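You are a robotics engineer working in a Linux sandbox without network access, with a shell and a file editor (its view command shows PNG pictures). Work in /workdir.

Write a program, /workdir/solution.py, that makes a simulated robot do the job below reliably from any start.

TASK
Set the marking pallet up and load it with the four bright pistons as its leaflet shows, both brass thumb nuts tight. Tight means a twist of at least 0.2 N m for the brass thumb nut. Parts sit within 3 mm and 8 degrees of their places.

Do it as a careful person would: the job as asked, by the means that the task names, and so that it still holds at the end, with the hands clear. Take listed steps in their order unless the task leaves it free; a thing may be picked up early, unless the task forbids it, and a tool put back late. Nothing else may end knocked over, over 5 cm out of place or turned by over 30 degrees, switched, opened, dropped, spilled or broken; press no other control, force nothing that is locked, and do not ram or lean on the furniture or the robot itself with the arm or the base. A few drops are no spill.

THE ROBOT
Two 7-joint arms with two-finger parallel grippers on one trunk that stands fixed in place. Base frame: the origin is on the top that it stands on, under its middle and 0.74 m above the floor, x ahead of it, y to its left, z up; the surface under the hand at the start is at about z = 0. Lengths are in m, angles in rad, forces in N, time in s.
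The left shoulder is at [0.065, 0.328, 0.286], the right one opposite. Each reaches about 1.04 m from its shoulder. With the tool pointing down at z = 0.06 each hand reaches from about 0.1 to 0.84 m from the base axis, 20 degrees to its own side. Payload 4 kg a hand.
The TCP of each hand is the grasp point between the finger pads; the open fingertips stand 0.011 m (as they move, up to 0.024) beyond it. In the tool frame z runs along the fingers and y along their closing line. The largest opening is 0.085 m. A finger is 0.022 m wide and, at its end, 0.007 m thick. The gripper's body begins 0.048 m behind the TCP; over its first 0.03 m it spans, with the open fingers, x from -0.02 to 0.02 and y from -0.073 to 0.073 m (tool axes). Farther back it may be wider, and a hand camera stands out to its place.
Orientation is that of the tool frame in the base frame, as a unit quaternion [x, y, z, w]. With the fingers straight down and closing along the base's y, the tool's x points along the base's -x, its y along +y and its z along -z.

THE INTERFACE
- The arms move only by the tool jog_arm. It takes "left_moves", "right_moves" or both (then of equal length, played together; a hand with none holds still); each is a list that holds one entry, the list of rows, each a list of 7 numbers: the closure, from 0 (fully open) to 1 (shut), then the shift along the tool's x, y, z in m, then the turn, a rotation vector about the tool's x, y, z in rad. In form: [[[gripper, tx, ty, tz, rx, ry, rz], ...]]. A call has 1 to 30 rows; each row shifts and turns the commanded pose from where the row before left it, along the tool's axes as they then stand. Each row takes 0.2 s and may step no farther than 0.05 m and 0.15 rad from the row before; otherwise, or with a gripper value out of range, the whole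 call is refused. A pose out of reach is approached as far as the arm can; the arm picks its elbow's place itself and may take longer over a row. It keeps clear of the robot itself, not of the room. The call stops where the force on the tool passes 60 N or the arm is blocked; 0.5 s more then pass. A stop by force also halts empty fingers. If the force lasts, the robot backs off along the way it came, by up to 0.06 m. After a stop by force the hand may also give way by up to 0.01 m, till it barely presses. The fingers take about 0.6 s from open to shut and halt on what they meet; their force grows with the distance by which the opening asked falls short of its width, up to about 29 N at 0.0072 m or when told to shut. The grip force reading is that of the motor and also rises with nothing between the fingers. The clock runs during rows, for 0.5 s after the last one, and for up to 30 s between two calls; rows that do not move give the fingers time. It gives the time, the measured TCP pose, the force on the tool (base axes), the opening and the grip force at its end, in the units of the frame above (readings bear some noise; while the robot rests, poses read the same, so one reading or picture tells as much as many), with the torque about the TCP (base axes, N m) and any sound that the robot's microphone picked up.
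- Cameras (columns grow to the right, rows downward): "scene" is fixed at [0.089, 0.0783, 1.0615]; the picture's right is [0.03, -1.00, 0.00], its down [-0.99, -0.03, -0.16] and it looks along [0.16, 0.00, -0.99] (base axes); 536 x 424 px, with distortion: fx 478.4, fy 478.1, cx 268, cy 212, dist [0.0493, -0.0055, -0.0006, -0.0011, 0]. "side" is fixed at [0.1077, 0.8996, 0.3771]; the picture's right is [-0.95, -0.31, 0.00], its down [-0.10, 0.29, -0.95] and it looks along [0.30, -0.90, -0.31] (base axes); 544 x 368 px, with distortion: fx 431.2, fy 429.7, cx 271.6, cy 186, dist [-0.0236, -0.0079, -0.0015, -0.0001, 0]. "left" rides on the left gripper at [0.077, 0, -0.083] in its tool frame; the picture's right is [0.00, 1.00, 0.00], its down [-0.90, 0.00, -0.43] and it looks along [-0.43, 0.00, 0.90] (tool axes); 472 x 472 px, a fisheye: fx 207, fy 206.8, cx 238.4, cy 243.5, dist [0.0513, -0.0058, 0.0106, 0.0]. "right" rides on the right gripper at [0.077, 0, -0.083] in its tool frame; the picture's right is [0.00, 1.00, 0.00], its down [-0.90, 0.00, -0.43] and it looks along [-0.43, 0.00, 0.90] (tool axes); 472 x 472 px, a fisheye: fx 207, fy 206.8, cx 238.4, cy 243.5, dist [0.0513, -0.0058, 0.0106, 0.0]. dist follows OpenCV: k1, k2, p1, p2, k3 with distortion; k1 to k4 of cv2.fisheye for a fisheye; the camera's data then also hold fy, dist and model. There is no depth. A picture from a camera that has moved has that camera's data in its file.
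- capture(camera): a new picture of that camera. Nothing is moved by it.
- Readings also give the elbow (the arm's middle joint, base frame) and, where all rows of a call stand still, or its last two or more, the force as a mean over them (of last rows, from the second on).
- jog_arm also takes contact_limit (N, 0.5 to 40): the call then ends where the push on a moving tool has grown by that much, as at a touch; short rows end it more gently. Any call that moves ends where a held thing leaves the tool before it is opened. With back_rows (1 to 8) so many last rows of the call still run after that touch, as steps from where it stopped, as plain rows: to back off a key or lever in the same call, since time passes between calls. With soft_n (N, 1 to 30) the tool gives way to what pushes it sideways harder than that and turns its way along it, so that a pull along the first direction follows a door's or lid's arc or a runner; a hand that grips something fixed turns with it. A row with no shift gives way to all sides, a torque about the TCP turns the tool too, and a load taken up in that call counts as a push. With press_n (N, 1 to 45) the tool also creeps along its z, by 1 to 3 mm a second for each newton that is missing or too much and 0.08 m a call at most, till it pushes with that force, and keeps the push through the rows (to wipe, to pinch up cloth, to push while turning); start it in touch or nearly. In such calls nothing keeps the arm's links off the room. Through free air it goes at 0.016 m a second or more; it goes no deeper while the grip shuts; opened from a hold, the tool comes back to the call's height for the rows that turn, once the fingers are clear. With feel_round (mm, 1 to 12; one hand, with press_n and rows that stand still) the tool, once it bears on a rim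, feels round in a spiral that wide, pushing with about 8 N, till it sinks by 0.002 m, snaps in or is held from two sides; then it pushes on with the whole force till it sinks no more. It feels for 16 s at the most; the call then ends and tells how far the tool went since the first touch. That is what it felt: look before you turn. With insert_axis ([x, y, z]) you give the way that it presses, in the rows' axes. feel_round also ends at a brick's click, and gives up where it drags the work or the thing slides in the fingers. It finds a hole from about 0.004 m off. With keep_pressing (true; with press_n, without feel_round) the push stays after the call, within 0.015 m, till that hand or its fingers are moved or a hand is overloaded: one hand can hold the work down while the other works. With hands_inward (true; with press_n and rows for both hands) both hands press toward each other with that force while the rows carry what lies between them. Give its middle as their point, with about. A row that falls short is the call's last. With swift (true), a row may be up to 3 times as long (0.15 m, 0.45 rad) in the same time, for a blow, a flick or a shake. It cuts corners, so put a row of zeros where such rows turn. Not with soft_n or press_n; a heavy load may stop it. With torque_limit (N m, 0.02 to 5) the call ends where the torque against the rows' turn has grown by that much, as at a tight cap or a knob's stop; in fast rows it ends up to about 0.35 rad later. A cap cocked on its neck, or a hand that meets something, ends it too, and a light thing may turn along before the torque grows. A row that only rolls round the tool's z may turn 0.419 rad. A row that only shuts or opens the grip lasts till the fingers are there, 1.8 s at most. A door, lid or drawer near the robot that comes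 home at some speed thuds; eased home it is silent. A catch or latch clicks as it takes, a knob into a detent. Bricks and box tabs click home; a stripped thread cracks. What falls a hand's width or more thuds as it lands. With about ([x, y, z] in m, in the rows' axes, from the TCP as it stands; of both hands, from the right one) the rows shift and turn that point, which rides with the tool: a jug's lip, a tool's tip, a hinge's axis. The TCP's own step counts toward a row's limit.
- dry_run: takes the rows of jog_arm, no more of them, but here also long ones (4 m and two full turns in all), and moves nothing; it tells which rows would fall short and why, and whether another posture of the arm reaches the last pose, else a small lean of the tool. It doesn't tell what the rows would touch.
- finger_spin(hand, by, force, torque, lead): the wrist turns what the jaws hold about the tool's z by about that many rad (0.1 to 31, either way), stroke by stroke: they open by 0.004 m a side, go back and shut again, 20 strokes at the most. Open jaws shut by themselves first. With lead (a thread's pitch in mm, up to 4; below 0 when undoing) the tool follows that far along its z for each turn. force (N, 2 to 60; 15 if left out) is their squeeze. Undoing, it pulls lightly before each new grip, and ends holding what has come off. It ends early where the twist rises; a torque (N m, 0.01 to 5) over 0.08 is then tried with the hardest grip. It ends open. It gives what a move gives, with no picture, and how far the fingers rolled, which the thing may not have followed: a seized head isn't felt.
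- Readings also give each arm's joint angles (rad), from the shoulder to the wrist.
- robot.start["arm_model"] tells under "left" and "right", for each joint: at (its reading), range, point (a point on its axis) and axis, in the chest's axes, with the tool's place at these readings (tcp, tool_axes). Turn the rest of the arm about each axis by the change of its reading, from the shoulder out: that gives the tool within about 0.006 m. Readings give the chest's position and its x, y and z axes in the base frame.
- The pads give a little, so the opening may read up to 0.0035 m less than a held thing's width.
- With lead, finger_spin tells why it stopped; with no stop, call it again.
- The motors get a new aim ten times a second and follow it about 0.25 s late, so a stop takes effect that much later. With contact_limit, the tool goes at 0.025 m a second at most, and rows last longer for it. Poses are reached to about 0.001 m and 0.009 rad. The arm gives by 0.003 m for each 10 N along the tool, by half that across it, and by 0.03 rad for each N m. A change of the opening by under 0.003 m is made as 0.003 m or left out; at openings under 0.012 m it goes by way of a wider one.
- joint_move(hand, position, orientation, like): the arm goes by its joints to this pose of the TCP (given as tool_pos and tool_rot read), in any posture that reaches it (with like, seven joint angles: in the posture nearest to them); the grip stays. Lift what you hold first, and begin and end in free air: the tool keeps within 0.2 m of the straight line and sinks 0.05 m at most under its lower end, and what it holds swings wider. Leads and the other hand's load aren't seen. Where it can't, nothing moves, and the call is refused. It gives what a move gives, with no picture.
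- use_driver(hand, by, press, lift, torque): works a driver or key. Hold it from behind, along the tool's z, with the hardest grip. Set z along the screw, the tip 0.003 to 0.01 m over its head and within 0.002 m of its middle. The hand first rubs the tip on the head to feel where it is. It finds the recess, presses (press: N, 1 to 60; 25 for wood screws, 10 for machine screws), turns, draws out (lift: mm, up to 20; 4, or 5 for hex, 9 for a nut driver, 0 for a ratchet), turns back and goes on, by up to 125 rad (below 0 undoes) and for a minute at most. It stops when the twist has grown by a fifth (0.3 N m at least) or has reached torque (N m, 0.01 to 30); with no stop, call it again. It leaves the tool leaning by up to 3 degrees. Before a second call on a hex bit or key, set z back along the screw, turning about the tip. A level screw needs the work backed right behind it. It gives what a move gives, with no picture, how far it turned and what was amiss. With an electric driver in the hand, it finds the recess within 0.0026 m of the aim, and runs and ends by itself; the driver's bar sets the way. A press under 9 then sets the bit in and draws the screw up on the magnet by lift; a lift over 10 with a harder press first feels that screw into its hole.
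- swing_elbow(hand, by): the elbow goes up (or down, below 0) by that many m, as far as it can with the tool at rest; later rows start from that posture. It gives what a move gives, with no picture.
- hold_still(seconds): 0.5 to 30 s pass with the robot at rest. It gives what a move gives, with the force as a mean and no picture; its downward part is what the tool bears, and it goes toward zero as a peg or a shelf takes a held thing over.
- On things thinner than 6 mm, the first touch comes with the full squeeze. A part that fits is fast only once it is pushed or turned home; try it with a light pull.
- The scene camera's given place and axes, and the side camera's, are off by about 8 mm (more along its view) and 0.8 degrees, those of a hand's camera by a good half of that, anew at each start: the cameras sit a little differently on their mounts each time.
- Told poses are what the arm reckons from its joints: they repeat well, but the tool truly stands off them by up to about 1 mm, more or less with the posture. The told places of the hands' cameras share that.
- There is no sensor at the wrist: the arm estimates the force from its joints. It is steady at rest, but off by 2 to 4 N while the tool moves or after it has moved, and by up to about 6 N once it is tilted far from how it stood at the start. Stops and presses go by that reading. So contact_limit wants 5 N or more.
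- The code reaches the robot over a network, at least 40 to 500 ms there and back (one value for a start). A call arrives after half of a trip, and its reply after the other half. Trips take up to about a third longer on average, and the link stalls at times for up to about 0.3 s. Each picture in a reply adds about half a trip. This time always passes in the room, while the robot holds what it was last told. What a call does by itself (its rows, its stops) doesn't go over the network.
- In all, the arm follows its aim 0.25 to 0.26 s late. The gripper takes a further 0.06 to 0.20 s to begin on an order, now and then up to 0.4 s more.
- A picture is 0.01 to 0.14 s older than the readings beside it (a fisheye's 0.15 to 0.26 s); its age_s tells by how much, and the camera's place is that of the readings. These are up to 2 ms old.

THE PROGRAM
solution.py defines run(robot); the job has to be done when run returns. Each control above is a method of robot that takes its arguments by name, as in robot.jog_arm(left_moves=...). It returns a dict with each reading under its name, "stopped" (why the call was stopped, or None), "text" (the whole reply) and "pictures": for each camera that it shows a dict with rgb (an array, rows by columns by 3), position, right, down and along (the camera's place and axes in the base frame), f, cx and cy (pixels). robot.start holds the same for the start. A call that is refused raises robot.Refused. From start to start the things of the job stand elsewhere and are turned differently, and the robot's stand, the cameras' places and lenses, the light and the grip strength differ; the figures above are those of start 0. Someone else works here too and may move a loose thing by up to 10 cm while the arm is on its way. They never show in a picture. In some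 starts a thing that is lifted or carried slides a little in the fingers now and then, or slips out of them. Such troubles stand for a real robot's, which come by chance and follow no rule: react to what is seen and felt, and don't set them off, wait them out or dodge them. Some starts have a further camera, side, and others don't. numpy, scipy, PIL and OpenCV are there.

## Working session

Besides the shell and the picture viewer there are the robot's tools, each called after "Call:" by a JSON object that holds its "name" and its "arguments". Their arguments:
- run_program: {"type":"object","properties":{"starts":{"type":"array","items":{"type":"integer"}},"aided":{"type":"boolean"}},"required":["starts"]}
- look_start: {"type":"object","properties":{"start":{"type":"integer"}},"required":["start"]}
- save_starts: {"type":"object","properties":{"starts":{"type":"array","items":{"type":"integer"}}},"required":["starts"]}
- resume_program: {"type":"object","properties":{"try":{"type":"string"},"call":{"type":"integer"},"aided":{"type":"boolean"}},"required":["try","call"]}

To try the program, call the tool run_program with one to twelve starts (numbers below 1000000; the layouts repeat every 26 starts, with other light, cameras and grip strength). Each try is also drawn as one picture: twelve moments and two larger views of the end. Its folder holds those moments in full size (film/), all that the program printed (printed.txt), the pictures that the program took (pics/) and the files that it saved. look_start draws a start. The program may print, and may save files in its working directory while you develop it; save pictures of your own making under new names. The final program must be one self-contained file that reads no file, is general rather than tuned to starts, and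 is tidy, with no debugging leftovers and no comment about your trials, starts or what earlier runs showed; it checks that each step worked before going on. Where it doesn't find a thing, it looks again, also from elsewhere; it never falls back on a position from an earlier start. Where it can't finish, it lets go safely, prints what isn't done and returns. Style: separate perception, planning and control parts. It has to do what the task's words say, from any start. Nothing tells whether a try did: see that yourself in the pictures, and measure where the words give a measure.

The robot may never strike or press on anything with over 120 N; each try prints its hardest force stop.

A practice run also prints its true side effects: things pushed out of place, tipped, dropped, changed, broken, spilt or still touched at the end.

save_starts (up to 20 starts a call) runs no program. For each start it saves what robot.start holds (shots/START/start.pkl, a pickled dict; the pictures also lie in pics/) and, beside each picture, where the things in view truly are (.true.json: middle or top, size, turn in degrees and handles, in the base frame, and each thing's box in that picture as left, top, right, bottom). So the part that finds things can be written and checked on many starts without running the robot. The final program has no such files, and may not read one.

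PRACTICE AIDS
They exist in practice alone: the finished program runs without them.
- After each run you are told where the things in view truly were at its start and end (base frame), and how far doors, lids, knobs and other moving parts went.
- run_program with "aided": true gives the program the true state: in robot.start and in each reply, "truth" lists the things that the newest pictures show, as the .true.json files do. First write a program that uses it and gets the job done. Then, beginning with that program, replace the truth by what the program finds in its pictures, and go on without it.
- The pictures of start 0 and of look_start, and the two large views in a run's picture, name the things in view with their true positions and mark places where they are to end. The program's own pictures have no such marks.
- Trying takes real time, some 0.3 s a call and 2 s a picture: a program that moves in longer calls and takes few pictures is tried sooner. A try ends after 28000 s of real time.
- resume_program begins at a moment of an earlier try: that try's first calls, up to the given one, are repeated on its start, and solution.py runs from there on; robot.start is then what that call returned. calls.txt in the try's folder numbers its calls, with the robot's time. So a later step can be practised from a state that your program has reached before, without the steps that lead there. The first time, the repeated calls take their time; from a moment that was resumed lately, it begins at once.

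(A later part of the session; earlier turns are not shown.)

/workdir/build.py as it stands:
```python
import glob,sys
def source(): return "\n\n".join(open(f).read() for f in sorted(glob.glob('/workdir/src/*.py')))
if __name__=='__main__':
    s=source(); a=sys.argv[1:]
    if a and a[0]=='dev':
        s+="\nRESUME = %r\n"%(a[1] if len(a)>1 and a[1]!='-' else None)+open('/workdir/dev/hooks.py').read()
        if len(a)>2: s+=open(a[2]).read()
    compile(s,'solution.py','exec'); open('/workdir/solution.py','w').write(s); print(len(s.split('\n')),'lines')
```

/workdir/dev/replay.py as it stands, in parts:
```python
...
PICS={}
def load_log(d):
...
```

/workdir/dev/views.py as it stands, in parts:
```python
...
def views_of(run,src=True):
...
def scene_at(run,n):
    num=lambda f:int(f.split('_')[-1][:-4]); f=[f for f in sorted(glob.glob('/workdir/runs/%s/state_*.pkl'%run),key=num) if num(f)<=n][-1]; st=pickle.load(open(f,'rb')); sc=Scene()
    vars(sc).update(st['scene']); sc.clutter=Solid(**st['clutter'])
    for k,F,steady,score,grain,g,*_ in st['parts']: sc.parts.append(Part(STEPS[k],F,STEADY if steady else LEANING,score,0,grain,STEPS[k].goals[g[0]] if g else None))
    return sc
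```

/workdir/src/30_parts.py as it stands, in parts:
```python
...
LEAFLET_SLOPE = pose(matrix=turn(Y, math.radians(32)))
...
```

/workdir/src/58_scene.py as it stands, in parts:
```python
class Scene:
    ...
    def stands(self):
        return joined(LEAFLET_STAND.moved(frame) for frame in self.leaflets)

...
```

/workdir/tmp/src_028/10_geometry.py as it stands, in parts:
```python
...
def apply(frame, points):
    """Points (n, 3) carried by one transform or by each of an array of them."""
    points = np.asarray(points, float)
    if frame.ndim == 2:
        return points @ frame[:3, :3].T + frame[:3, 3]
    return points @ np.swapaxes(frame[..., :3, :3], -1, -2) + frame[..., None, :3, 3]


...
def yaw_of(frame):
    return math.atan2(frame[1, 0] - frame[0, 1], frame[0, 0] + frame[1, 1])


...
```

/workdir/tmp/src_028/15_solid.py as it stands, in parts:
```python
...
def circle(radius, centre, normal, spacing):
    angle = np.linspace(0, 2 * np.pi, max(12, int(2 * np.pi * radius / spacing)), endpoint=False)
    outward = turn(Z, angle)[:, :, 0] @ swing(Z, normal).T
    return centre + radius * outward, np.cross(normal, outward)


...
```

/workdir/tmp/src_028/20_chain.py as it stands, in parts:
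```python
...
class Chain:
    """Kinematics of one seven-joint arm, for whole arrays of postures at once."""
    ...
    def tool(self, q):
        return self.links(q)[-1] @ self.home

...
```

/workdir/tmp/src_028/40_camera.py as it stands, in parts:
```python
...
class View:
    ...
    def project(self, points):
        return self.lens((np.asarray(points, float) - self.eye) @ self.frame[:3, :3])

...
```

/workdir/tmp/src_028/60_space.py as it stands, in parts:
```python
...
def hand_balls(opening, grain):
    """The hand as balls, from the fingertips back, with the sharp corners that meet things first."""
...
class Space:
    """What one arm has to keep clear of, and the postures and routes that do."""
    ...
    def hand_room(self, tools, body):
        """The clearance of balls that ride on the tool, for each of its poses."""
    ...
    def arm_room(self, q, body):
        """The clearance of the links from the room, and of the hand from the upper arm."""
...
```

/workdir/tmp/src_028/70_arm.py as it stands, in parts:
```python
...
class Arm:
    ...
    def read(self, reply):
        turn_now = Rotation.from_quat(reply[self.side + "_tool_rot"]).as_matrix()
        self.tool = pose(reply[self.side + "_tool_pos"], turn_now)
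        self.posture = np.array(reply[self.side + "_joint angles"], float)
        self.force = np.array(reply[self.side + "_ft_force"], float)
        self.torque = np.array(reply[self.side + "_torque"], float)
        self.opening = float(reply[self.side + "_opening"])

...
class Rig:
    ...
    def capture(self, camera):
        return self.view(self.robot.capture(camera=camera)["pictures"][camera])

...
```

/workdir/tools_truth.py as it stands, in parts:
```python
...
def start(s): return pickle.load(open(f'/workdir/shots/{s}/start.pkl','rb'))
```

```bash
cd /workdir && cat dev/pic.py dev/views.py dev/why.py; python3 dev/pic.py 031_start73 167 173 176 182 185 190 >/dev/null; grep -n "LEAFLET" src/*.py
```

```text
"""python3 dev/pic.py run call1 call2 ... [--crop x0 y0 x1 y1] -> tmp/p.png"""
import sys; exec(open('/workdir/dev/replay.py').read())
a=sys.argv[1:]; box=None
if '--crop' in a: i=a.index('--crop'); box=[int(v) for v in a[i+1:i+5]]; a=a[:i]
d='/workdir/runs/'+a[0]; log=load_log(d); import re
off=0
m=re.search(r'#(\d+)',open(d+'/printed.txt').read()); off=int(m.group(1))-1
ims=[]
for n in a[1:]:
    name,kw,r=log[int(n)-off]; im=cv2.imread(PICS[list(r['pictures'].values())[0]['rgb']])
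    if box: im=im[box[1]:box[3],box[0]:box[2]]
    s=(1500//min(len(a)-1,3) if len(a)>2 else 900)/im.shape[1]; im=cv2.resize(im,None,fx=s,fy=s,interpolation=cv2.INTER_CUBIC)
    im=(255*(im/255.)**.75).astype(np.uint8); cv2.putText(im,n,(5,22),0,.7,(0,0,255),2); ims.append(im)
c=min(3,len(ims))
while len(ims)%c: ims.append(0*ims[0])
cv2.imwrite('/workdir/tmp/p.png',np.vstack([np.hstack(ims[i:i+c]) for i in range(0,len(ims),c)]))
"""views_of(run) -> {call: View} with the calibrated mounts and robot blockers, without replaying"""
exec(open('/workdir/dev/replay.py').read())
import re
def views_of(run,src=True):
    d='/workdir/runs/'+run; log=load_log(d)
    if 'View' not in globals(): load_code(d,src)
    sts=sorted(glob.glob(d+'/state_*.pkl'),key=lambda f:int(f.split('_')[-1][:-4])); st=pickle.load(open(sts[-1],'rb'))
    off=int(re.search(r'#(\d+)',open(d+'/printed.txt').read()).group(1))-1
    class R: start={**st['start'],**log[0][2]}
    rig=Rig(R); out={}
    for n,(name,kw,r) in enumerate(log):
        if isinstance(r,str) or n==0: continue
        if name!='capture':
            for a in rig.arms: a.read(r)
            continue
        (cam,p),=decode(r)['pictures'].items()
        if cam not in st['arms'] or st['arms'][cam]['mount'] is None: continue
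        v=rig.view(p); v.frame=v.told@st['arms'][cam]['mount']; v.trust=1; a=[a for a in rig.arms if a.side==cam][0]; v.tool=a.tool; v.opening=a.opening; out[n+off]=v
    return out
def scene_at(run,n):
    num=lambda f:int(f.split('_')[-1][:-4]); f=[f for f in sorted(glob.glob('/workdir/runs/%s/state_*.pkl'%run),key=num) if num(f)<=n][-1]; st=pickle.load(open(f,'rb')); sc=Scene()
    vars(sc).update(st['scene']); sc.clutter=Solid(**st['clutter'])
    for k,F,steady,score,grain,g,*_ in st['parts']: sc.parts.append(Part(STEPS[k],F,STEADY if steady else LEANING,score,0,grain,STEPS[k].goals[g[0]] if g else None))
    return sc
"""state_fake(run, n) -> sc, scout, h from a saved state, for offline planning"""
import sys; ARGV=sys.argv[1:]; sys.argv=sys.argv[:1]
exec(open('/workdir/dev/cover.py').read())
def state_fake(name,n):
    f=[f for f in sorted(glob.glob('/workdir/runs/%s/state_*.pkl'%name),key=lambda f:int(f.split('_')[-1][:-4])) if int(f.split('_')[-1][:-4])<=n][-1]; st=pickle.load(open(f,'rb')); sc=Scene()
    vars(sc).update(st['scene']); sc.clutter=Solid(**st['clutter']); vars(sc.ground).update(st['ground']); sc.ground.filled=sc.ground.filled.astype(int)
    for k,F,steady,score,grain,g,*_ in st['parts']: sc.parts.append(Part(STEPS[k],F,STEADY if steady else LEANING,score,0,grain,STEPS[k].goals[g[0]] if g else None))
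    scout=Scout.__new__(Scout); R=R0(0); R.start={**R.start,**st['start']}; scout.rig=Rig(R); scout.scene=sc; scout.look_at=lambda *a,**k:None
    for a in scout.rig.arms:
        vars(a).update(st['arms'][a.side]); a.posture=a.rest
        if a.side==st['arm']: scout.arm=a
    return sc,scout,Handler(scout)
def explain(sc,scout,h,p):
    G=reachable_grasps(p); k=p.kind; out={}
    for arm in scout.rig.arms:
      pl=scout.planner(arm,p)
      for gs in G:
        for g in gs:
            spins,skews,_=approaches(p,g.grip); tools=p.frame@skews@spins@g.tool; ok=tilt_of(tools)>LEVELLEST
            room=pl.space.hand_room(tools,hand_balls(g.grip.width+PLAY,0))
            c,_=pl.stations(g.grip.width,tools,tools@pose(-HOVER*Z),shifted(tools,.03*Z))
            key=(arm.side[0],k.grips.index(g.grip)); old=out.get(key,(-1,np.inf)); out[key]=(max(old[0],room[ok].max(initial=-1)),min(old[1],c.min()))
    print('  ',' '.join('%s%d:room %.1f cost %.1f |'%(*k,v[0]*1e3,v[1]) for k,v in out.items()))
    print('   spots',[(s*1e3).round()[:2] for s in spare_spots(sc,p,[a.chain for a in scout.rig.arms],scout.rig.stand)],'targets',len(h.place_targets(p)))
src/30_parts.py:186:LEAFLET_SLOPE = pose(matrix=turn(Y, math.radians(32)))
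src/30_parts.py:187:LEAFLET = Model([("paper", block((0, 3), (-210, 210), (0, 312)).moved(LEAFLET_SLOPE))], spacing=10)
src/30_parts.py:188:LEAFLET_STAND = block((0, 160), (-213, 213), (0, 312)).moved(LEAFLET_SLOPE)
src/50_layout.py:95:        x, _, z = apply(LEAFLET_SLOPE, up * Z)
src/50_layout.py:100:        x, _, z = apply(LEAFLET_SLOPE, up * Z)
src/50_layout.py:110:            frame = fit_edges(LEAFLET, frame, sights, (8, 8, 0, 0, 0, 2), (5, 3, 2)).frame
src/58_scene.py:37:        things = self.boards() + [(LEAFLET, frame) for frame in self.leaflets]
src/58_scene.py:47:        return joined(LEAFLET_STAND.moved(frame) for frame in self.leaflets)
```

View /workdir/tmp/p.png

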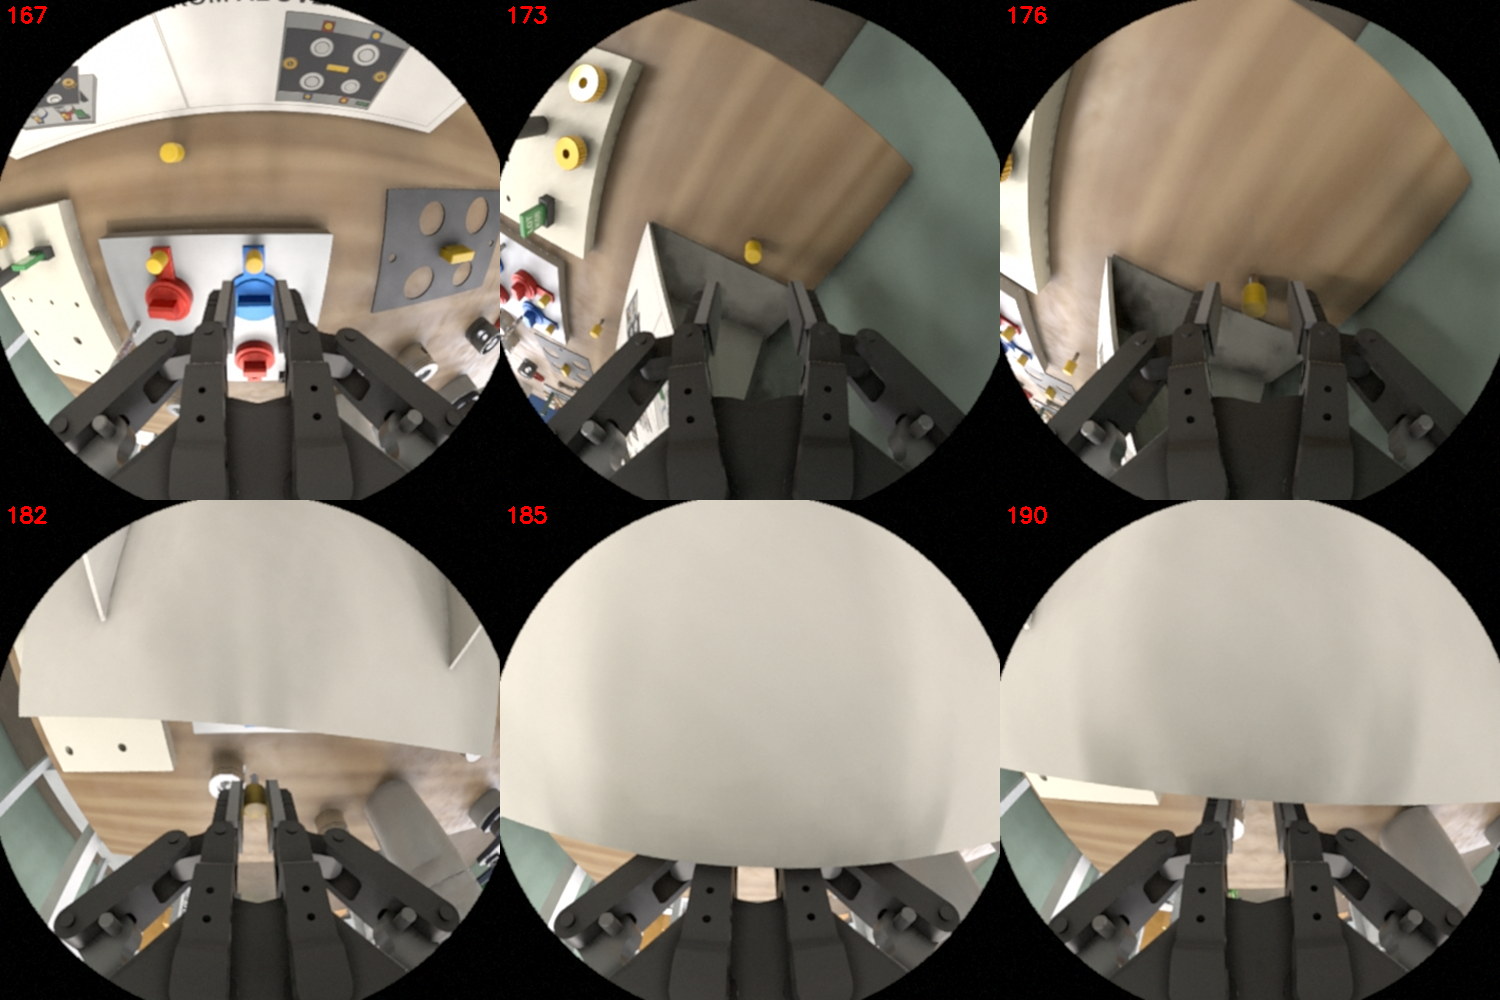

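```bash
cd /workdir && cat src/70_arm.py src/25_hand.py src/20_chain.py; cat dev/replay.py | head -60
```

```text
# ======================================================================================
# Control: the arms
# ======================================================================================

LEG, SHORT_LEG = 1.1, 0.09


class Trouble(Exception):
    """A step did not go as planned; it may go better when tried again."""


class Arm:
    """One arm's readings and moves, and what it holds."""

    def __init__(self, rig, side, start):
        self.rig, self.side = rig, side
        self.chain = Chain(start["arm_model"][side], start["chest position"])
        self.read(start)
        self.aim, self.closure = self.tool, 0.0
        self.mount = self.rest = self.kind = self.grip = self.hold = None

    def read(self, reply):
        turn_now = Rotation.from_quat(reply[self.side + "_tool_rot"]).as_matrix()
        self.tool = pose(reply[self.side + "_tool_pos"], turn_now)
        self.posture = np.array(reply[self.side + "_joint angles"], float)
        self.force = np.array(reply[self.side + "_ft_force"], float)
        self.torque = np.array(reply[self.side + "_torque"], float)
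        self.opening = float(reply[self.side + "_opening"])

    def solid(self, posture=None):
        if posture is None:
            return arm_solid(self.chain, self.posture) + (hand_solid(self.opening) + camera_mounts()).moved(self.tool)
        hand = hand_solid(FULL_OPENING) + camera_mounts()
        return arm_solid(self.chain, posture) + hand.moved(self.chain.tool(posture))

    def facing(self, point):
        """The yaw that points from this arm's base to a point."""
        return math.atan2(*(point - self.chain.shoulder)[1::-1])

    def load(self):
        return self.kind.model.solid.moved(self.hold) if self.kind else Solid()

    def balls(self):
        return np.vstack([hand_balls(round(self.opening, 3), 0.012), self.load().balls(0.008)])

    def has_lost_load(self):
        width = self.grip.width if self.kind else 0.0
        return self.opening < min(width - 0.004, 0.6 * width + 0.01)

    def play(self, rows, **options):
        """Plays rows of shifts and turns; gives why they were stopped, if they were."""
        for first in range(0, len(rows), 30):
            moves = [[[self.closure, *map(float, row)] for row in rows[first:first + 30]]]
            reply = self.rig.call("jog_arm", **{self.side + "_moves": moves}, **options)
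            if reply["stopped"] or "commanded pose" in reply["text"] or "press_n" in options:
                self.aim = self.tool
                return reply["stopped"] or "the pose was not reached"
        return None

    def jog(self, goal, step=0.03, spin=0.12, pause=0, **options):
        """Goes straight to a pose; gives why it was stopped, if it was."""
        distance, angle = gap(self.aim, goal)
        way = between(self.aim, goal, np.linspace(0, 1, 2 + int(max(distance / step, angle / spin))))
        rows = [(*move[:3, 3], *rotvec(move[:3, :3])) for move in inverse(way[:-1]) @ way[1:]]
        start, self.aim = self.aim, goal
        stopped = self.play(rows + [np.zeros(6)] * pause, **options)
        if stopped and "row's line" in stopped and distance > MM:
            self.aim = between(start, goal, (self.tool - start)[:3, 3] @ (goal - start)[:3, 3] / distance ** 2)
        return stopped

    def rise(self, height, **options):
        stopped = self.jog(shifted(self.aim, height * Z), **options)
        if height > 0.02 and gap(self.aim, self.tool)[0] > 1.4 * MM:
            self.aim = self.tool
        return stopped

    def set_opening(self, opening):
        self.closure = float(np.clip(1 - opening / FULL_OPENING, 0, 1))
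        self.play([np.zeros(6)])

    def follow(self, route):
        """Goes by the joints from posture to posture; tells whether it got there."""
        for posture in route:
            legs = 1 + int(np.abs(posture - self.posture)[:6].max() / LEG)
            if not all(self.move_joints(leg) for leg in np.linspace(self.posture, posture, legs + 1)[1:]):
                return False
        return True

    def move_joints(self, posture, splits=4):
        """One straight move of the joints. If it is refused it is made in halves, and the last bit by rows."""
        tool = self.chain.tool(posture)
        try:
            stopped = self.rig.call(
                "joint_move", hand=self.side, position=tool[:3, 3].tolist(), like=posture.tolist(),
                orientation=Rotation.from_matrix(tool[:3, :3]).as_quat().tolist())["stopped"]
            self.aim = self.tool if stopped else tool
        except Trouble:
            if travel(posture, self.posture) > SHORT_LEG:
                halves = ((self.posture + posture) / 2, posture)
                return splits > 0 and all(self.move_joints(half, splits - 1) for half in halves)
            stopped = self.jog(tool, step=0.01, contact_limit=12)
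        elbows = self.chain.joints(np.array([posture, self.posture]))[1]
        return not stopped and norm(elbows[0] - elbows[1]) < 0.07 and gap(self.tool, tool)[0] < 0.012

    def feel_for_hole(self, force, radius):
        """Presses the held part straight down and feels round till it sinks."""
        self.play([np.zeros(6)] * 2, press_n=force, feel_round=radius / MM, insert_axis=(-self.tool[2, :3]).tolist())

    def spin(self, angle, torque, pitch):
        """Screws what lies between the fingers on; tells whether it came to a stop."""
        reply = self.rig.call("finger_spin", hand=self.side, by=angle, force=15, torque=torque, lead=pitch)
        self.aim, self.closure = self.tool, 1 - self.opening / FULL_OPENING
        return "twist" in reply["text"]

    def make_room_to_roll(self, angle):
        """Rolls the open hand back if its last joint is too near its limit to roll on by an angle."""
        if self.posture[6] + angle > self.chain.high[6] - 0.1:
            self.jog(self.aim @ flat_pose(0, 0, 0, -angle))


class Rig:
    """The robot: passes calls on, keeps the arms' readings and takes pictures."""

    def __init__(self, robot):
        self.robot = robot
        self.arms = [Arm(self, side, robot.start) for side in ("left", "right")]
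        self.stand = stand_solid([arm.chain for arm in self.arms])

    def call(self, name, **arguments):
        try:
            reply = getattr(self.robot, name)(**arguments)
        except self.robot.Refused as refusal:
            raise Trouble(f"the robot refused {name}: {refusal}") from refusal
        for arm in self.arms:
            arm.read(reply)
        return reply

    def other(self, arm):
        return next(other for other in self.arms if other is not arm)

    def view(self, picture):
        body = self.stand + joined(arm.solid() for arm in self.arms)
        return View(picture, body[body.distances(np.array(picture["position"], float)) > 0.012])

    def capture(self, camera):
        return self.view(self.robot.capture(camera=camera)["pictures"][camera])

    def look(self, arm):
        view = self.capture(arm.side)
        if arm.mount is not None:
            view.frame, view.trust = view.told @ arm.mount, 1
        return view
FULL_OPENING = 0.0853
PAD_WIDTH, PAD_LENGTH = 0.022, 0.0375
HAND_CAMERA = np.array([0.077, 0.0, -0.083])


def fingertip(opening):
    """How far the fingertips stand beyond the TCP; they move on an arc as they shut."""
    return math.sqrt(0.0575 ** 2 - (0.037 - (FULL_OPENING - opening) / 2) ** 2) - 0.033


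def hand_solid(opening):
    """The fingers, their links and the palm, in the tool's axes."""
    inner, tip = opening / 2 / MM, fingertip(opening) / MM
    shut = 0.8 * (1 - opening / FULL_OPENING)
    crank = (30.6 + 31.7 * math.cos(shut - 0.12), -83.5 + 31.7 * math.sin(shut - 0.12))
    heel, knuckle = (inner + 7.5, tip - 44.5), (inner + 25.5, tip - 51)
    links = [((13.2, -77.5), heel, 19.5), (heel, knuckle, 14), ((inner + 9, tip - 32), knuckle, 8),
             (knuckle, crank, 14), ((30.6, -83.5), crank, 14)]
    finger = (block((-11, 11), (inner, inner + 7), (tip - 37.5, tip))
              + block((-8.5, 8.5), (inner + 7, inner + 14), (tip - 45, tip - 5)))
    for a, b, half_width in links:
        a, b = np.array([0, *a]) * MM, np.array([0, *b]) * MM
        finger += piece((a + b) / 2, (half_width * MM, 6 * MM, norm(b - a) / 2 + 5 * MM),
                        axes=turn(X, math.atan2(a[1] - b[1], b[2] - a[2])))
    palm = (block((-20, 20), (-24, 24), (-80, -53.5)) + block((-30, 30), (-40, 40), (-100, -72))
            + rod(78, (-150, -84)))
    return finger + finger.moved(flat_pose(0, 0, 0, np.pi)) + palm


def camera_mounts():
    """The hand's camera on its bracket and the wrist's own sensor head, in the tool's axes."""
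    return (block((64, 96), (-15, 15), (-102, -72)) + block((30, 80), (-8, 8), (-125, -100))
            + block((30, 85), (-50, 50), (-175, -140)))


def stand_solid(chains):
    """What never moves of the robot: the camera boom and the columns of the arms."""
    boom = (rod(104, (0, 60)) + block((-140, 62), (-32, 32), (55, 115))
            + bar((-0.11, 0, 0.1), (-0.3, 0, 0.72), 0.035) + bar((-0.3, 0, 0.72), (0.0, 0, 0.92), 0.05))
    return boom + joined(bar(c.shoulder * [1, 1, 0], c.shoulder + 0.05 * Z, 0.049) for c in chains)


def arm_solid(chain, q):
    """The links of one arm, from the shoulder to the back of the hand."""
    shoulder, elbow, wrist, tool = chain.joints(q)
    links = [(shoulder, elbow, 0.058), (elbow, wrist, 0.052), (wrist, apply(tool, -0.19 * Z), 0.046)]
    return joined(bar(a - unit(b - a) * r, b + unit(b - a) * r, r) for a, b, r in links)
# ======================================================================================
# Model of the robot
# ======================================================================================


class Chain:
    """Kinematics of one seven-joint arm, for whole arrays of postures at once."""

    def __init__(self, model, chest):
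        points = np.array(model["point"] + [model["tcp"]], float)
        axes = unit(model["axis"])
        tool = np.array(model["tool_axes"], float).T
        for i in range(6, -1, -1):
            back = turn(axes[i], -model["at"][i])
            points[i + 1:] = (points[i + 1:] - points[i]) @ back.T + points[i]
            axes[i + 1:] = axes[i + 1:] @ back.T
            tool = back @ tool
        points += chest
        self.points, self.axes = points[:7], np.round(axes)
        self.home = pose(points[7], np.round(tool))
        self.low, self.high = np.array(model["range"], float).T
        self.sense = self.axes.sum(axis=1)
        self.shoulder = np.array([*points[0, :2], points[1, 2]])
        self.upper, self.fore, self.hand = np.diff(points[[1, 3, 5, 7], 2])

    def links(self, q):
        frame, out = np.eye(4), []
        for i in range(7):
            spin = turn(self.axes[i], q[..., i])
            frame = frame @ pose(self.points[i] - spin @ self.points[i], spin)
            out.append(frame)
        return out

    def tool(self, q):
        return self.links(q)[-1] @ self.home

    def joints(self, q):
        """Shoulder, elbow and wrist centres and the tool's pose."""
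        links = self.links(q)
        places = [apply(links[i], [[*self.shoulder[:2], self.points[i, 2]]])[..., 0, :]
                  for i in (1, 3, 5)]
        return (*places, links[-1] @ self.home)

    def refine(self, q, goal, rounds=5):
        """The least change of posture that brings the tool to its goal, and what is left over."""
        for i in range(rounds + 1):
            links = self.links(q)
            tool = links[-1] @ self.home
            spin = 0.5 * np.cross(tool[..., :3, :3], goal[..., :3, :3], axis=-2).sum(axis=-1)
            miss = np.concatenate([goal[..., :3, 3] - tool[..., :3, 3], 0.3 * spin], axis=-1)
            if i == rounds:
                return q, norm(miss)
            columns = []
            for link, axis, point in zip(links, self.axes, self.points):
                axis = link[..., :3, :3] @ axis
                lever = tool[..., :3, 3] - link[..., :3, :3] @ point - link[..., :3, 3]
                columns.append(np.concatenate([np.cross(axis, lever), 0.3 * axis], axis=-1))
            jacobian = np.stack(columns, axis=-1)
            back = np.swapaxes(jacobian, -1, -2)
            step = back @ np.linalg.solve(jacobian @ back + 2e-5 * np.eye(6), miss[..., None])
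            q = q + np.clip(step[..., 0], -0.3, 0.3)

    def solve(self, goal, swivel):
        """Postures with the elbow swivelled out of the upright plane, and whether they exist."""
        reach = goal[..., :3, 3] - self.hand * goal[..., :3, 2] - self.shoulder
        span, along = norm(reach), unit(reach)
        aside = unit(np.cross(Z, along))
        up = np.cross(along, aside)
        cosine = (self.upper ** 2 + span ** 2 - self.fore ** 2) / (2 * self.upper * span)
        lift = np.arccos(np.clip(cosine, -1, 0.9999))[..., None]
        swivel = np.asarray(swivel, float)[..., None]
        upper = along * np.cos(lift) + np.sin(lift) * (up * np.cos(swivel) + aside * np.sin(swivel))
        fore = unit(reach - self.upper * upper)
        lean = np.where(np.sum(upper * along * [1, 1, 0], axis=-1) < 0, -1.0, 1.0)
        a1, a2 = self._polar(upper, lean)
        frame = turn(Z, a1) @ turn(Y, a2)
        a3, a4 = self._polar(np.einsum("...ji,...j->...i", frame, fore), 1.0)
        frame = frame @ turn(Z, a3) @ turn(Y, a4)
        rest = np.swapaxes(frame, -1, -2) @ goal[..., :3, :3] @ self.home[:3, :3].T
        a5, a6 = self._polar(rest[..., 2], np.where(rest[..., 0, 2] < 0, -1.0, 1.0))
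        rest = np.swapaxes(turn(Z, a5) @ turn(Y, a6), -1, -2) @ rest
        a7 = np.arctan2(rest[..., 1, 0], rest[..., 0, 0])
        q = np.stack([a1, a2, a3, a4, a5, a6, a7], axis=-1) * self.sense
        q, miss = self.refine(q, goal, 2)
        q = wrap(q)
        return q, (miss < 1.5 * MM) & (cosine < 1)

    @staticmethod
    def _polar(direction, sign):
        x, y, z = np.moveaxis(direction, -1, 0)
        return np.arctan2(sign * y, sign * x), sign * np.arccos(np.clip(z, -1, 1))

    def slack(self, q):
        """How far each joint is from its nearer limit."""
        return np.minimum(q - self.low, self.high - q)
"""exec this, then: job=replay('runs/009_start17', upto=N, src=False). Uses the run's own solution.py unless src=True."""
import sys,pickle,glob,os,time,io,contextlib
sys.path.insert(0,'/workdir')
import numpy as np, cv2
class End(BaseException): pass
PICS={}
def load_log(d):
    out=[]
    for g in sorted(glob.glob(d+'/log_*.pkl')):
        f=open(g,'rb')
        while True:
            try: out.append(pickle.load(f))
            except Exception: break
    for g in glob.glob(d+'/pics/*.png'): PICS[int(cv2.imread(g).sum())]=g
    return out
def decode(r):
    r=dict(r); r['pictures']={c:{**p,'rgb':cv2.imread(PICS[p['rgb']])[...,::-1].copy()} for c,p in r.get('pictures',{}).items()}; return r
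class Fake:
    replay=1
    class Refused(Exception): pass
    def __init__(s,d,upto): s.log=load_log(d); s.start=decode(s.log[0][2]); s.i=0; s.upto=upto
    def __getattr__(s,name):
        def call(**kw):
            s.i+=1
            if s.i>=len(s.log) or DEV['n']>s.upto: raise End
            n,k,r=s.log[s.i]
            if n!=name: print('DIVERGED at',DEV['n'],n,name); raise End
            if isinstance(r,str): raise s.Refused(r)
            return decode(r)
        return call
def load_code(d,src=False):
    text=open(d+'/solution.py').read()
    if src:
        import build; text=build.source()+'\nRESUME=None\n'+open('/workdir/dev/hooks.py').read()
    exec(compile(text,'sol','exec'),globals())
    lib=open('/workdir/dev/lib.py').read()
    exec(lib[lib.index('def crop('):],globals())
def play(d,upto=10**6,quiet=True):
    with contextlib.redirect_stdout(io.StringIO() if quiet else sys.stdout):
        try: run(Fake(d,upto))
        except End: pass
        except Trouble as e: print('TROUBLE',e,file=sys.stderr)
    return DEV['job']
```

```bash
cd /workdir && cat > tmp/a.py <<'EOF'
exec(open('/workdir/dev/views.py').read())
np.set_printoptions(precision=3,suppress=True,linewidth=180)
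run_='031_start73'
V=views_of(run_); sc=scene_at(run_,170); log=load_log('/workdir/runs/'+run_)
for f in sc.leaflets: print('leaflet',f[:3,3],math.degrees(yaw_of(f)))
class R: start=log[0][2]
ch=Chain(R.start['arm_model']['left'],R.start['chest position'])
body=hand_balls(0.014,0.012)
sp=Space(ch,sc.stands())
def q(n): return np.array(log[n][2]['left_joint angles'])
for a,b in ((168,169),(169,170),(170,171),(177,178),(178,179),(179,180),(134,135)):
    Q=np.linspace(q(a),q(b),15)
    print(a,b,log[b][0],q(b)-q(a), 'dt',log[b][2]['time']-log[a][2]['time'])
    print('  hand',sp.hand_room(ch.tool(Q),body)*1e3); print('  arm',sp.arm_room(Q,body)*1e3)
print(log[179][2]['text']); print(log[179][1])
# overlay
ims=[]
for n in (167,173,176,129,26,20):
    v=V[n]; im=cv2.imread(PICS[list(log[n][2]['pictures'].values())[0]['rgb']]); im=cv2.resize(im,None,fx=1.1,fy=1.1)
    for f in sc.leaflets:
        C=apply(f@LEAFLET_SLOPE,np.array([(0,-.21,0),(0,.21,0),(0,.21,.312),(0,-.21,.312)]))
        for a,b in zip(C,np.roll(C,1,0)):
            for p in v.project(np.linspace(a,b,60)):
                if np.isfinite(p).all(): cv2.circle(im,tuple((p*1.1).astype(int).tolist()),1,(0,0,255),-1)
    ims.append(im)
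cv2.imwrite('tmp/p.png',np.vstack([np.hstack(ims[:3]),np.hstack(ims[3:])]))
EOF
python3 tmp/a.py
```

```text
leaflet [0.501 0.513 0.   ] -1.047661967848636
leaflet [ 0.49 -0.15  0.  ] 0.0
168 169 joint_move [-0.15   0.326  0.035 -0.897 -0.084  0.45  -0.872] dt 8.900000000000034
  hand [30. 30. 30. 30. 30. 30. 30. 30. 30. 30. 30. 30. 30. 30. 30.]
  arm [227.441 217.851 208.879 200.528 192.801 185.696 179.211 173.346 168.469 164.825 162.371 161.045 160.766 161.441 162.967]
169 170 joint_move [-0.181  0.32  -0.007 -0.885 -0.067  0.44  -0.901] dt 3.599999999999966
  hand [30. 30. 30. 30. 30. 30. 30. 30. 30. 30. 30. 30. 30. 30. 30.]
  arm [311.072 306.568 301.89  297.143 292.33  287.455 282.52  277.529 272.484 267.388 262.243 255.911 248.063 240.114 232.088]
170 171 joint_move [ 0.005  0.227  0.003  0.262 -0.017 -0.206 -0.003] dt 1.7000000000000455
  hand [30.    30.    30.    30.    30.    30.    30.    30.    30.    30.    30.    30.    28.805 23.699 19.295]
  arm [231.872 216.203 200.687 185.367 170.302 155.559 141.229 127.423 114.286 102.001  90.802  80.974  72.766  65.196  57.875]
177 178 jog_arm [-0.003 -0.065  0.012 -0.24  -0.005  0.304 -0.046] dt 2.8000000000000114
  hand [ 4.267  4.937  6.025  7.839  8.827  9.524 10.981 12.567 13.896 13.966 14.781 16.383 16.736 16.855 16.826]
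  arm [23.621 26.595 29.65  32.788 36.015 39.332 42.743 46.251 49.859 53.568 57.38  61.297 65.321 69.54  74.222]
178 179 joint_move [-0.086 -0.466 -0.063  0.891  0.16  -0.393  1.056] dt 4.100000000000023
  hand [16.826 21.102 27.007 29.287 30.    30.    30.    30.    30.    30.    30.    30.    30.    30.    30.   ]
  arm [ 74.222  81.543  88.904  96.352 103.937 111.707 119.661 127.813 136.195 144.838 153.771 163.018 172.603 182.545 192.845]
179 180 joint_move [-0.125 -0.462 -0.12   0.888  0.194 -0.393  1.025] dt 4.0
  hand [30. 30. 30. 30. 30. 30. 30. 30. 30. 30. 30. 30. 30. 30. 30.]
  arm [192.845 203.394 213.945 224.495 235.04  245.578 256.106 266.623 266.587 255.199 242.6   228.831 211.567 190.064 167.756]
134 135 joint_move [ 0.12  -0.318 -0.007  0.635  0.113 -0.245  1.171] dt 4.5
  hand [30.    30.    30.    30.    29.235 27.32  21.591 18.214 17.93  19.543 23.967 28.827 30.    30.    30.   ]
  arm [103.421 100.506  98.023  96.039  94.621  93.835  93.737  94.375  95.785  97.99  100.995 104.526 108.308 112.341 116.625]
time: 446.1
left_tool_pos: [0.4352, 0.7139, 0.1855]
left_tool_rot: [0.848, 0.53, -0.029, 0.021]
left_ft_force: [2.2, 0.6, -1.3]
left_torque: [-0.08, 0.12, -0.16]
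left_opening: 0.014
left_grip_force: 37.3
left_joint angles: [-0.819, 0.684, -0.009, 1.271, -0.023, 1.253, -0.297]
left_elbow: [0.238, 0.528, 0.6121]
right_tool_pos: [0.3079, -0.6235, 0.4973]
right_tool_rot: [0.904, -0.422, 0.062, 0.03]
right_ft_force: [-0.2, -0.6, -1.3]
right_torque: [0.04, 0.05, -0.07]
right_opening: 0.0853
right_grip_force: 0.0
right_joint angles: [-0.841, 0.101, 0.037, 1.148, -0.003, 1.754, 0.003]
right_elbow: [0.0851, -0.3657, 0.704]
chest position: [-0.0, -0.0001, 0.2857]
chest axes: [[1.0, 0.0, 0.0], [0.0, 1.0, 0.0], [0.0, 0.0, 1.0]]
{'hand': 'left', 'position': [0.4350197565857668, 0.7141555079075437, 0.18535972901437114], 'like': [-0.8263758398896386, 0.6850417163114411, -0.023988091889807002, 1.2697144031028627, -0.008922327165283517, 1.2536543580250161, -0.30961619352524195], 'orientation': [0.8467322912369483, 0.5308428005549503, -0.029411029538273476, 0.019630064113595583]}
```

View /workdir/tmp/p.png

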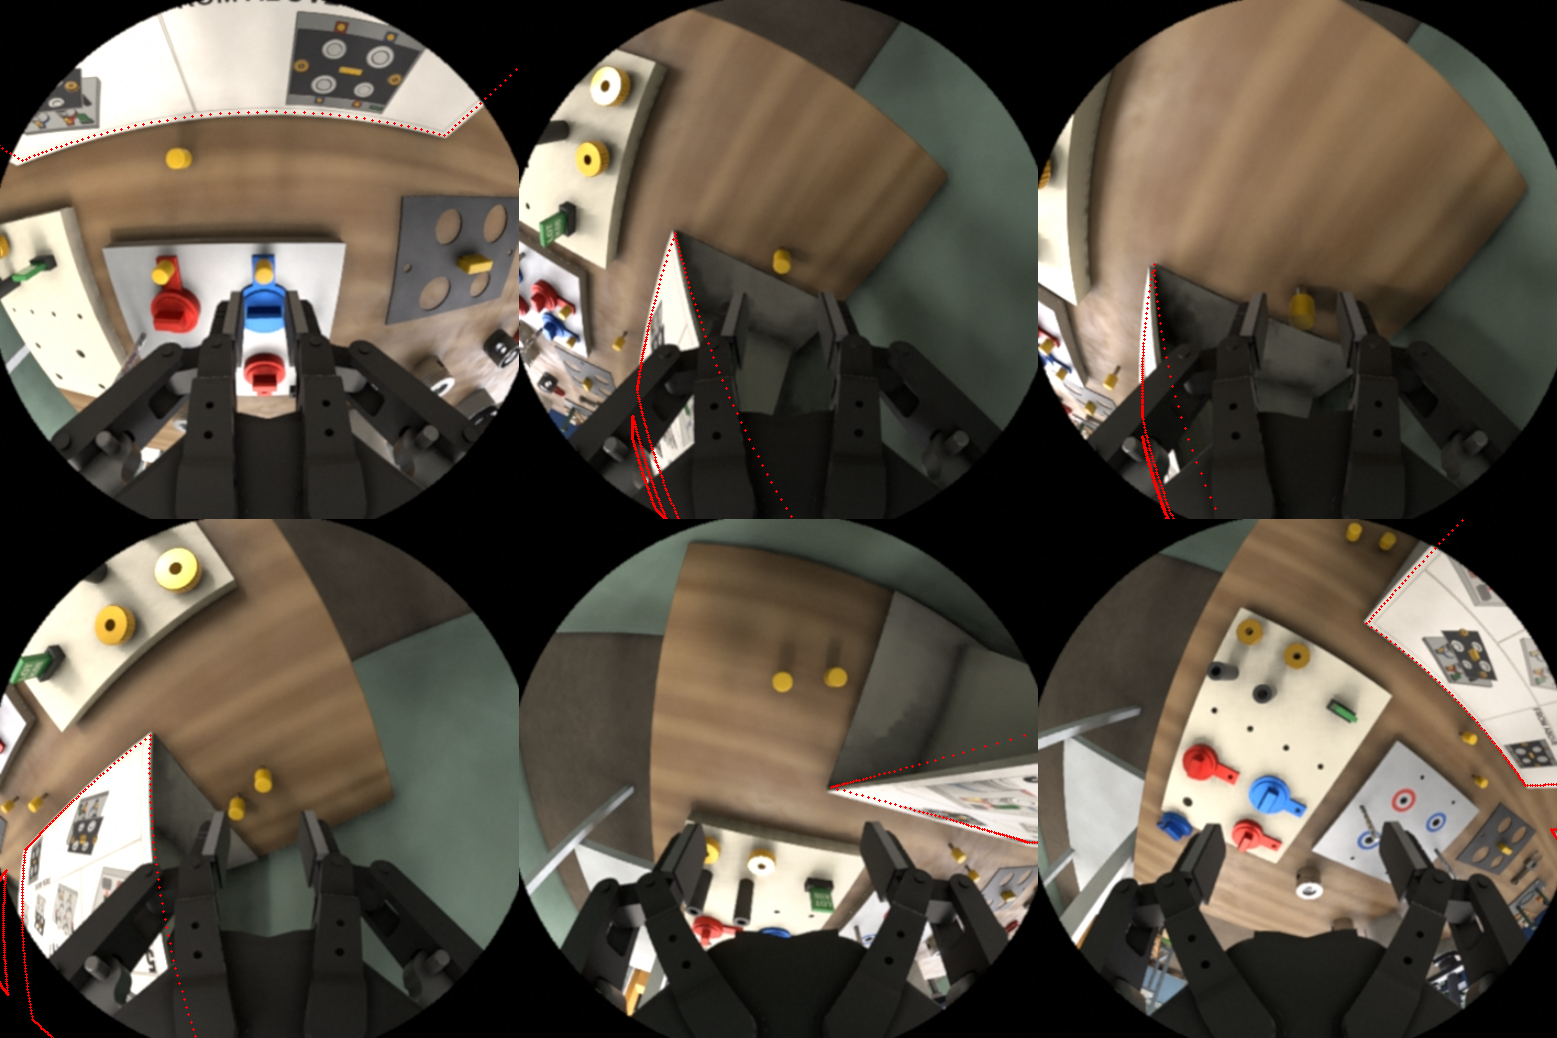

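```bash
cd /workdir && sed -n 172,182p runs/031_start73/calls.txt | cut -c1-250; cat > tmp/b.py <<'EOF'
exec(open('/workdir/dev/replay.py').read())
log=load_log('/workdir/runs/031_start73')
for n in (177,178,179,180): print(n,log[n][0],log[n][1])
print(log[0][2]['pictures'].keys())
EOF
python3 tmp/b.py | cut -c1-1200
```

```text
172 430.5 s jog_arm
173 430.8 s capture
174 433.1 s jog_arm
175 437.1 s jog_arm
176 437.5 s capture
177 439.2 s jog_arm
178 442.0 s jog_arm
179 446.1 s joint_move
180 450.1 s joint_move
181 451.1 s jog_arm
182 451.4 s capture
177 jog_arm {'left_moves': [[[1.0, 0.0, 0.0, 0.0, 0.0, 0.0, 0.0]]]}
178 jog_arm {'left_moves': [[[1.0, -0.0018556413461341958, 0.0, -0.01320357424988762, 0.0, 0.0, 0.0], [1.0, -0.0018556413461341958, 0.0, -0.013203574249887606, 0.0, 0.0, 0.0], [1.0, -0.0018556413461341958, 0.0, -0.013203574249887606, 0.0, 0.0, 0.0], [1.0, -0.0018556413461341958, 0.0, -0.013203574249887606, 0.0, 0.0, 0.0], [1.0, -0.0018556413461342514, 0.0, -0.013203574249887606, 0.0, 0.0, 0.0], [1.0, -0.0018556413461341958, 0.0, -0.013203574249887606, 0.0, 0.0, 0.0], [1.0, -0.0018556413461341958, 0.0, -0.013203574249887634, 0.0, 0.0, 0.0], [1.0, -0.0018556413461341958, 0.0, -0.013203574249887634, 0.0, 0.0, 0.0], [1.0, -0.0018556413461341958, 0.0, -0.013203574249887606, 0.0, 0.0, 0.0]]]}
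179 joint_move {'hand': 'left', 'position': [0.4350197565857668, 0.7141555079075437, 0.18535972901437114], 'like': [-0.8263758398896386, 0.6850417163114411, -0.023988091889807002, 1.2697144031028627, -0.008922327165283517, 1.2536543580250161, -0.30961619352524195], 'orientation': [0.8467322912369483, 0.5308428005549503, -0.029411029538273476, 0.019630064113595583]}
180 joint_move {'hand': 'left', 'position': [0.22541570821646714, 0.5578087630361761, 0.1628981810889678], 'like': [-0.9197516797792771, 0.2200834326228821, -0.101976183779614, 2.159428806205725, 0.165155345669433, 0.8613087160500325, 0.733767612949516], 'orientation': [0.9975418675108417, -0.014184977527373282, -0.06861528237876174, -0.0009757046750599011]}
dict_keys(['scene', 'right', 'left', 'side'])
```

```bash
cd /workdir && cat > solution.py <<'EOF'
def run(robot):
    def shot():
        for c in ("left", "scene", "side"):
            robot.capture(camera=c)
    shot()
    row = [1.0, -0.0018556413461341958, 0.0, -0.01320357424988762, 0.0, 0.0, 0.0]
    for i in range(3):
        r = robot.jog_arm(left_moves=[[row] * 3])
        print(r["left_tool_pos"], r["left_ft_force"], r["left_torque"])
        shot()
    r = robot.joint_move(hand="left", position=[0.4350197565857668, 0.7141555079075437, 0.18535972901437114], like=[-0.8263758398896386, 0.6850417163114411, -0.023988091889807002, 1.2697144031028627, -0.008922327165283517, 1.2536543580250161, -0.30961619352524195], orientation=[0.8467322912369483, 0.5308428005549503, -0.029411029538273476, 0.019630064113595583])
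    print(r["text"])
    shot()
EOF
```

```text
(no output)
```

Call:
{"name": "resume_program", "arguments": {"try": "031_start73", "call": 177}}

```text
start 73: the program ran to its end; ended at 455 s after 19 calls; force stops 0; side effects: pal pin0 is still touched; picture: runs/032_start73/film.png
truly, at the start (base frame, m): marking pallet middle [0.3, 0.516, 0.045], turned -92.0 degrees; blue spigot middle [0.131, 0.834, 0.019], turned -127.0 degrees; index pin middle [0.599, 0.759, 0.016], turned 15.0 degrees; wide bright piston middle [0.026, 0.436, 0.023], turned -161.0 degrees; red spigot middle [0.191, 0.709, 0.031], turned 0.0 degrees; index pin middle [0.467, 0.53, 0.016], turned -30.0 degrees; narrow bright piston middle [0.213, 0.343, 0.02], turned -159.0 degrees; red spigot middle [0.261, 0.806, 0.031], turned 0.0 degrees; index pin middle [0.433, 0.458, 0.016], turned -130.0 degrees; narrow bright piston middle [0.139, 0.592, 0.02], turned 180.0 degrees; blue spigot middle [0.261, 0.711, 0.027], turned 0.0 degrees; index pin middle [0.585, 0.795, 0.016], turned -19.0 degrees; wide bright piston middle [0.192, 0.233, 0.023], turned 66.0 degrees; spacer sleeve middle [0.375, 0.829, 0.046], turned -90.0 degrees; spacer sleeve middle [0.374, 0.781, 0.046], turned -90.0 degrees; mask plate middle [0.373, 0.242, 0.013], turned -85.0 degrees
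truly, at the end (base frame, m): marking pallet middle [0.3, 0.516, 0.045], turned -92.0 degrees; blue spigot middle [0.351, 0.475, 0.025], turned 89.0 degrees; index pin middle [0.434, 0.711, 0.158], turned -40.0 degrees; wide bright piston middle [0.026, 0.436, 0.023], turned -161.0 degrees; red spigot middle [0.356, 0.555, 0.029], turned 89.0 degrees; index pin middle [0.467, 0.53, 0.016], turned -30.0 degrees; narrow bright piston middle [0.213, 0.343, 0.02], turned -159.0 degrees; red spigot middle [0.244, 0.478, 0.029], turned -92.0 degrees; index pin middle [0.381, 0.474, 0.024], turned -116.0 degrees; narrow bright piston middle [0.139, 0.592, 0.02], turned 180.0 degrees; blue spigot middle [0.249, 0.557, 0.025], turned -91.0 degrees; index pin middle [0.384, 0.554, 0.024], turned -171.0 degrees; wide bright piston middle [0.192, 0.233, 0.023], turned 66.0 degrees; spacer sleeve middle [0.375, 0.829, 0.046], turned -90.0 degrees; spacer sleeve middle [0.374, 0.781, 0.046], turned -90.0 degrees; mask plate middle [0.373, 0.242, 0.013], turned -85.0 degrees
[0.5965, 0.7635, 0.0832] [-1.0, 0.3, -1.1] [0.05, -0.12, 0.28]
[0.5963, 0.7633, 0.123] [0.5, -0.7, -1.0] [0.17, 0.08, 0.02]
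[0.5969, 0.7636, 0.1624] [1.1, 0.3, -1.1] [-0.04, 0.1, 0.03]
time: 453.4
left_tool_pos: [0.4349, 0.7142, 0.1856]
left_tool_rot: [0.847, 0.53, -0.028, 0.018]
left_ft_force: [2.2, 0.2, -0.3]
left_torque: [-0.07, 0.42, 0.06]
left_opening: 0.014
left_grip_force: 37.8
left_joint angles: [-0.827, 0.682, -0.028, 1.274, -0.005, 1.248, -0.311]
left_elbow: [0.2359, 0.529, 0.6131]
right_tool_pos: [0.3076, -0.6235, 0.497]
right_tool_rot: [0.904, -0.422, 0.062, 0.03]
right_ft_force: [-0.2, -0.8, -1.3]
right_torque: [0.07, 0.06, -0.07]
right_opening: 0.0853
right_grip_force: 0.0
right_joint angles: [-0.841, 0.101, 0.037, 1.148, -0.003, 1.754, 0.003]
right_elbow: [0.085, -0.3659, 0.7041]
chest position: [-0.0, -0.0001, 0.2857]
chest axes: [[1.0, 0.0, 0.0], [0.0, 1.0, 0.0], [0.0, 0.0, 1.0]]
```

```bash
cd /workdir && python3 build.py dev; ls runs/032_start73/pics; cat > tmp/c.py <<'EOF'
import cv2,glob,numpy as np
rows=[]
for c in ('left','scene','side'):
    fs=sorted(glob.glob('runs/032_start73/pics/*_%s.png'%c))[-5:]
    rows.append(np.hstack([cv2.resize(cv2.imread(f),(380,int(380*cv2.imread(f).shape[0]/cv2.imread(f).shape[1]))) for f in fs]))
cv2.imwrite('tmp/p.png',np.vstack(rows))
EOF
python3 tmp/c.py
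```

```text
3018 lines
209_left.json
209_left.png
210_scene.json
210_scene.png
211_side.json
211_side.png
213_left.json
213_left.png
214_scene.json
214_scene.png
215_side.json
215_side.png
217_left.json
217_left.png
218_scene.json
218_scene.png
219_side.json
219_side.png
221_left.json
221_left.png
222_scene.json
222_scene.png
223_side.json
223_side.png
225_left.json
225_left.png
226_scene.json
226_scene.png
227_side.json
227_side.png
```

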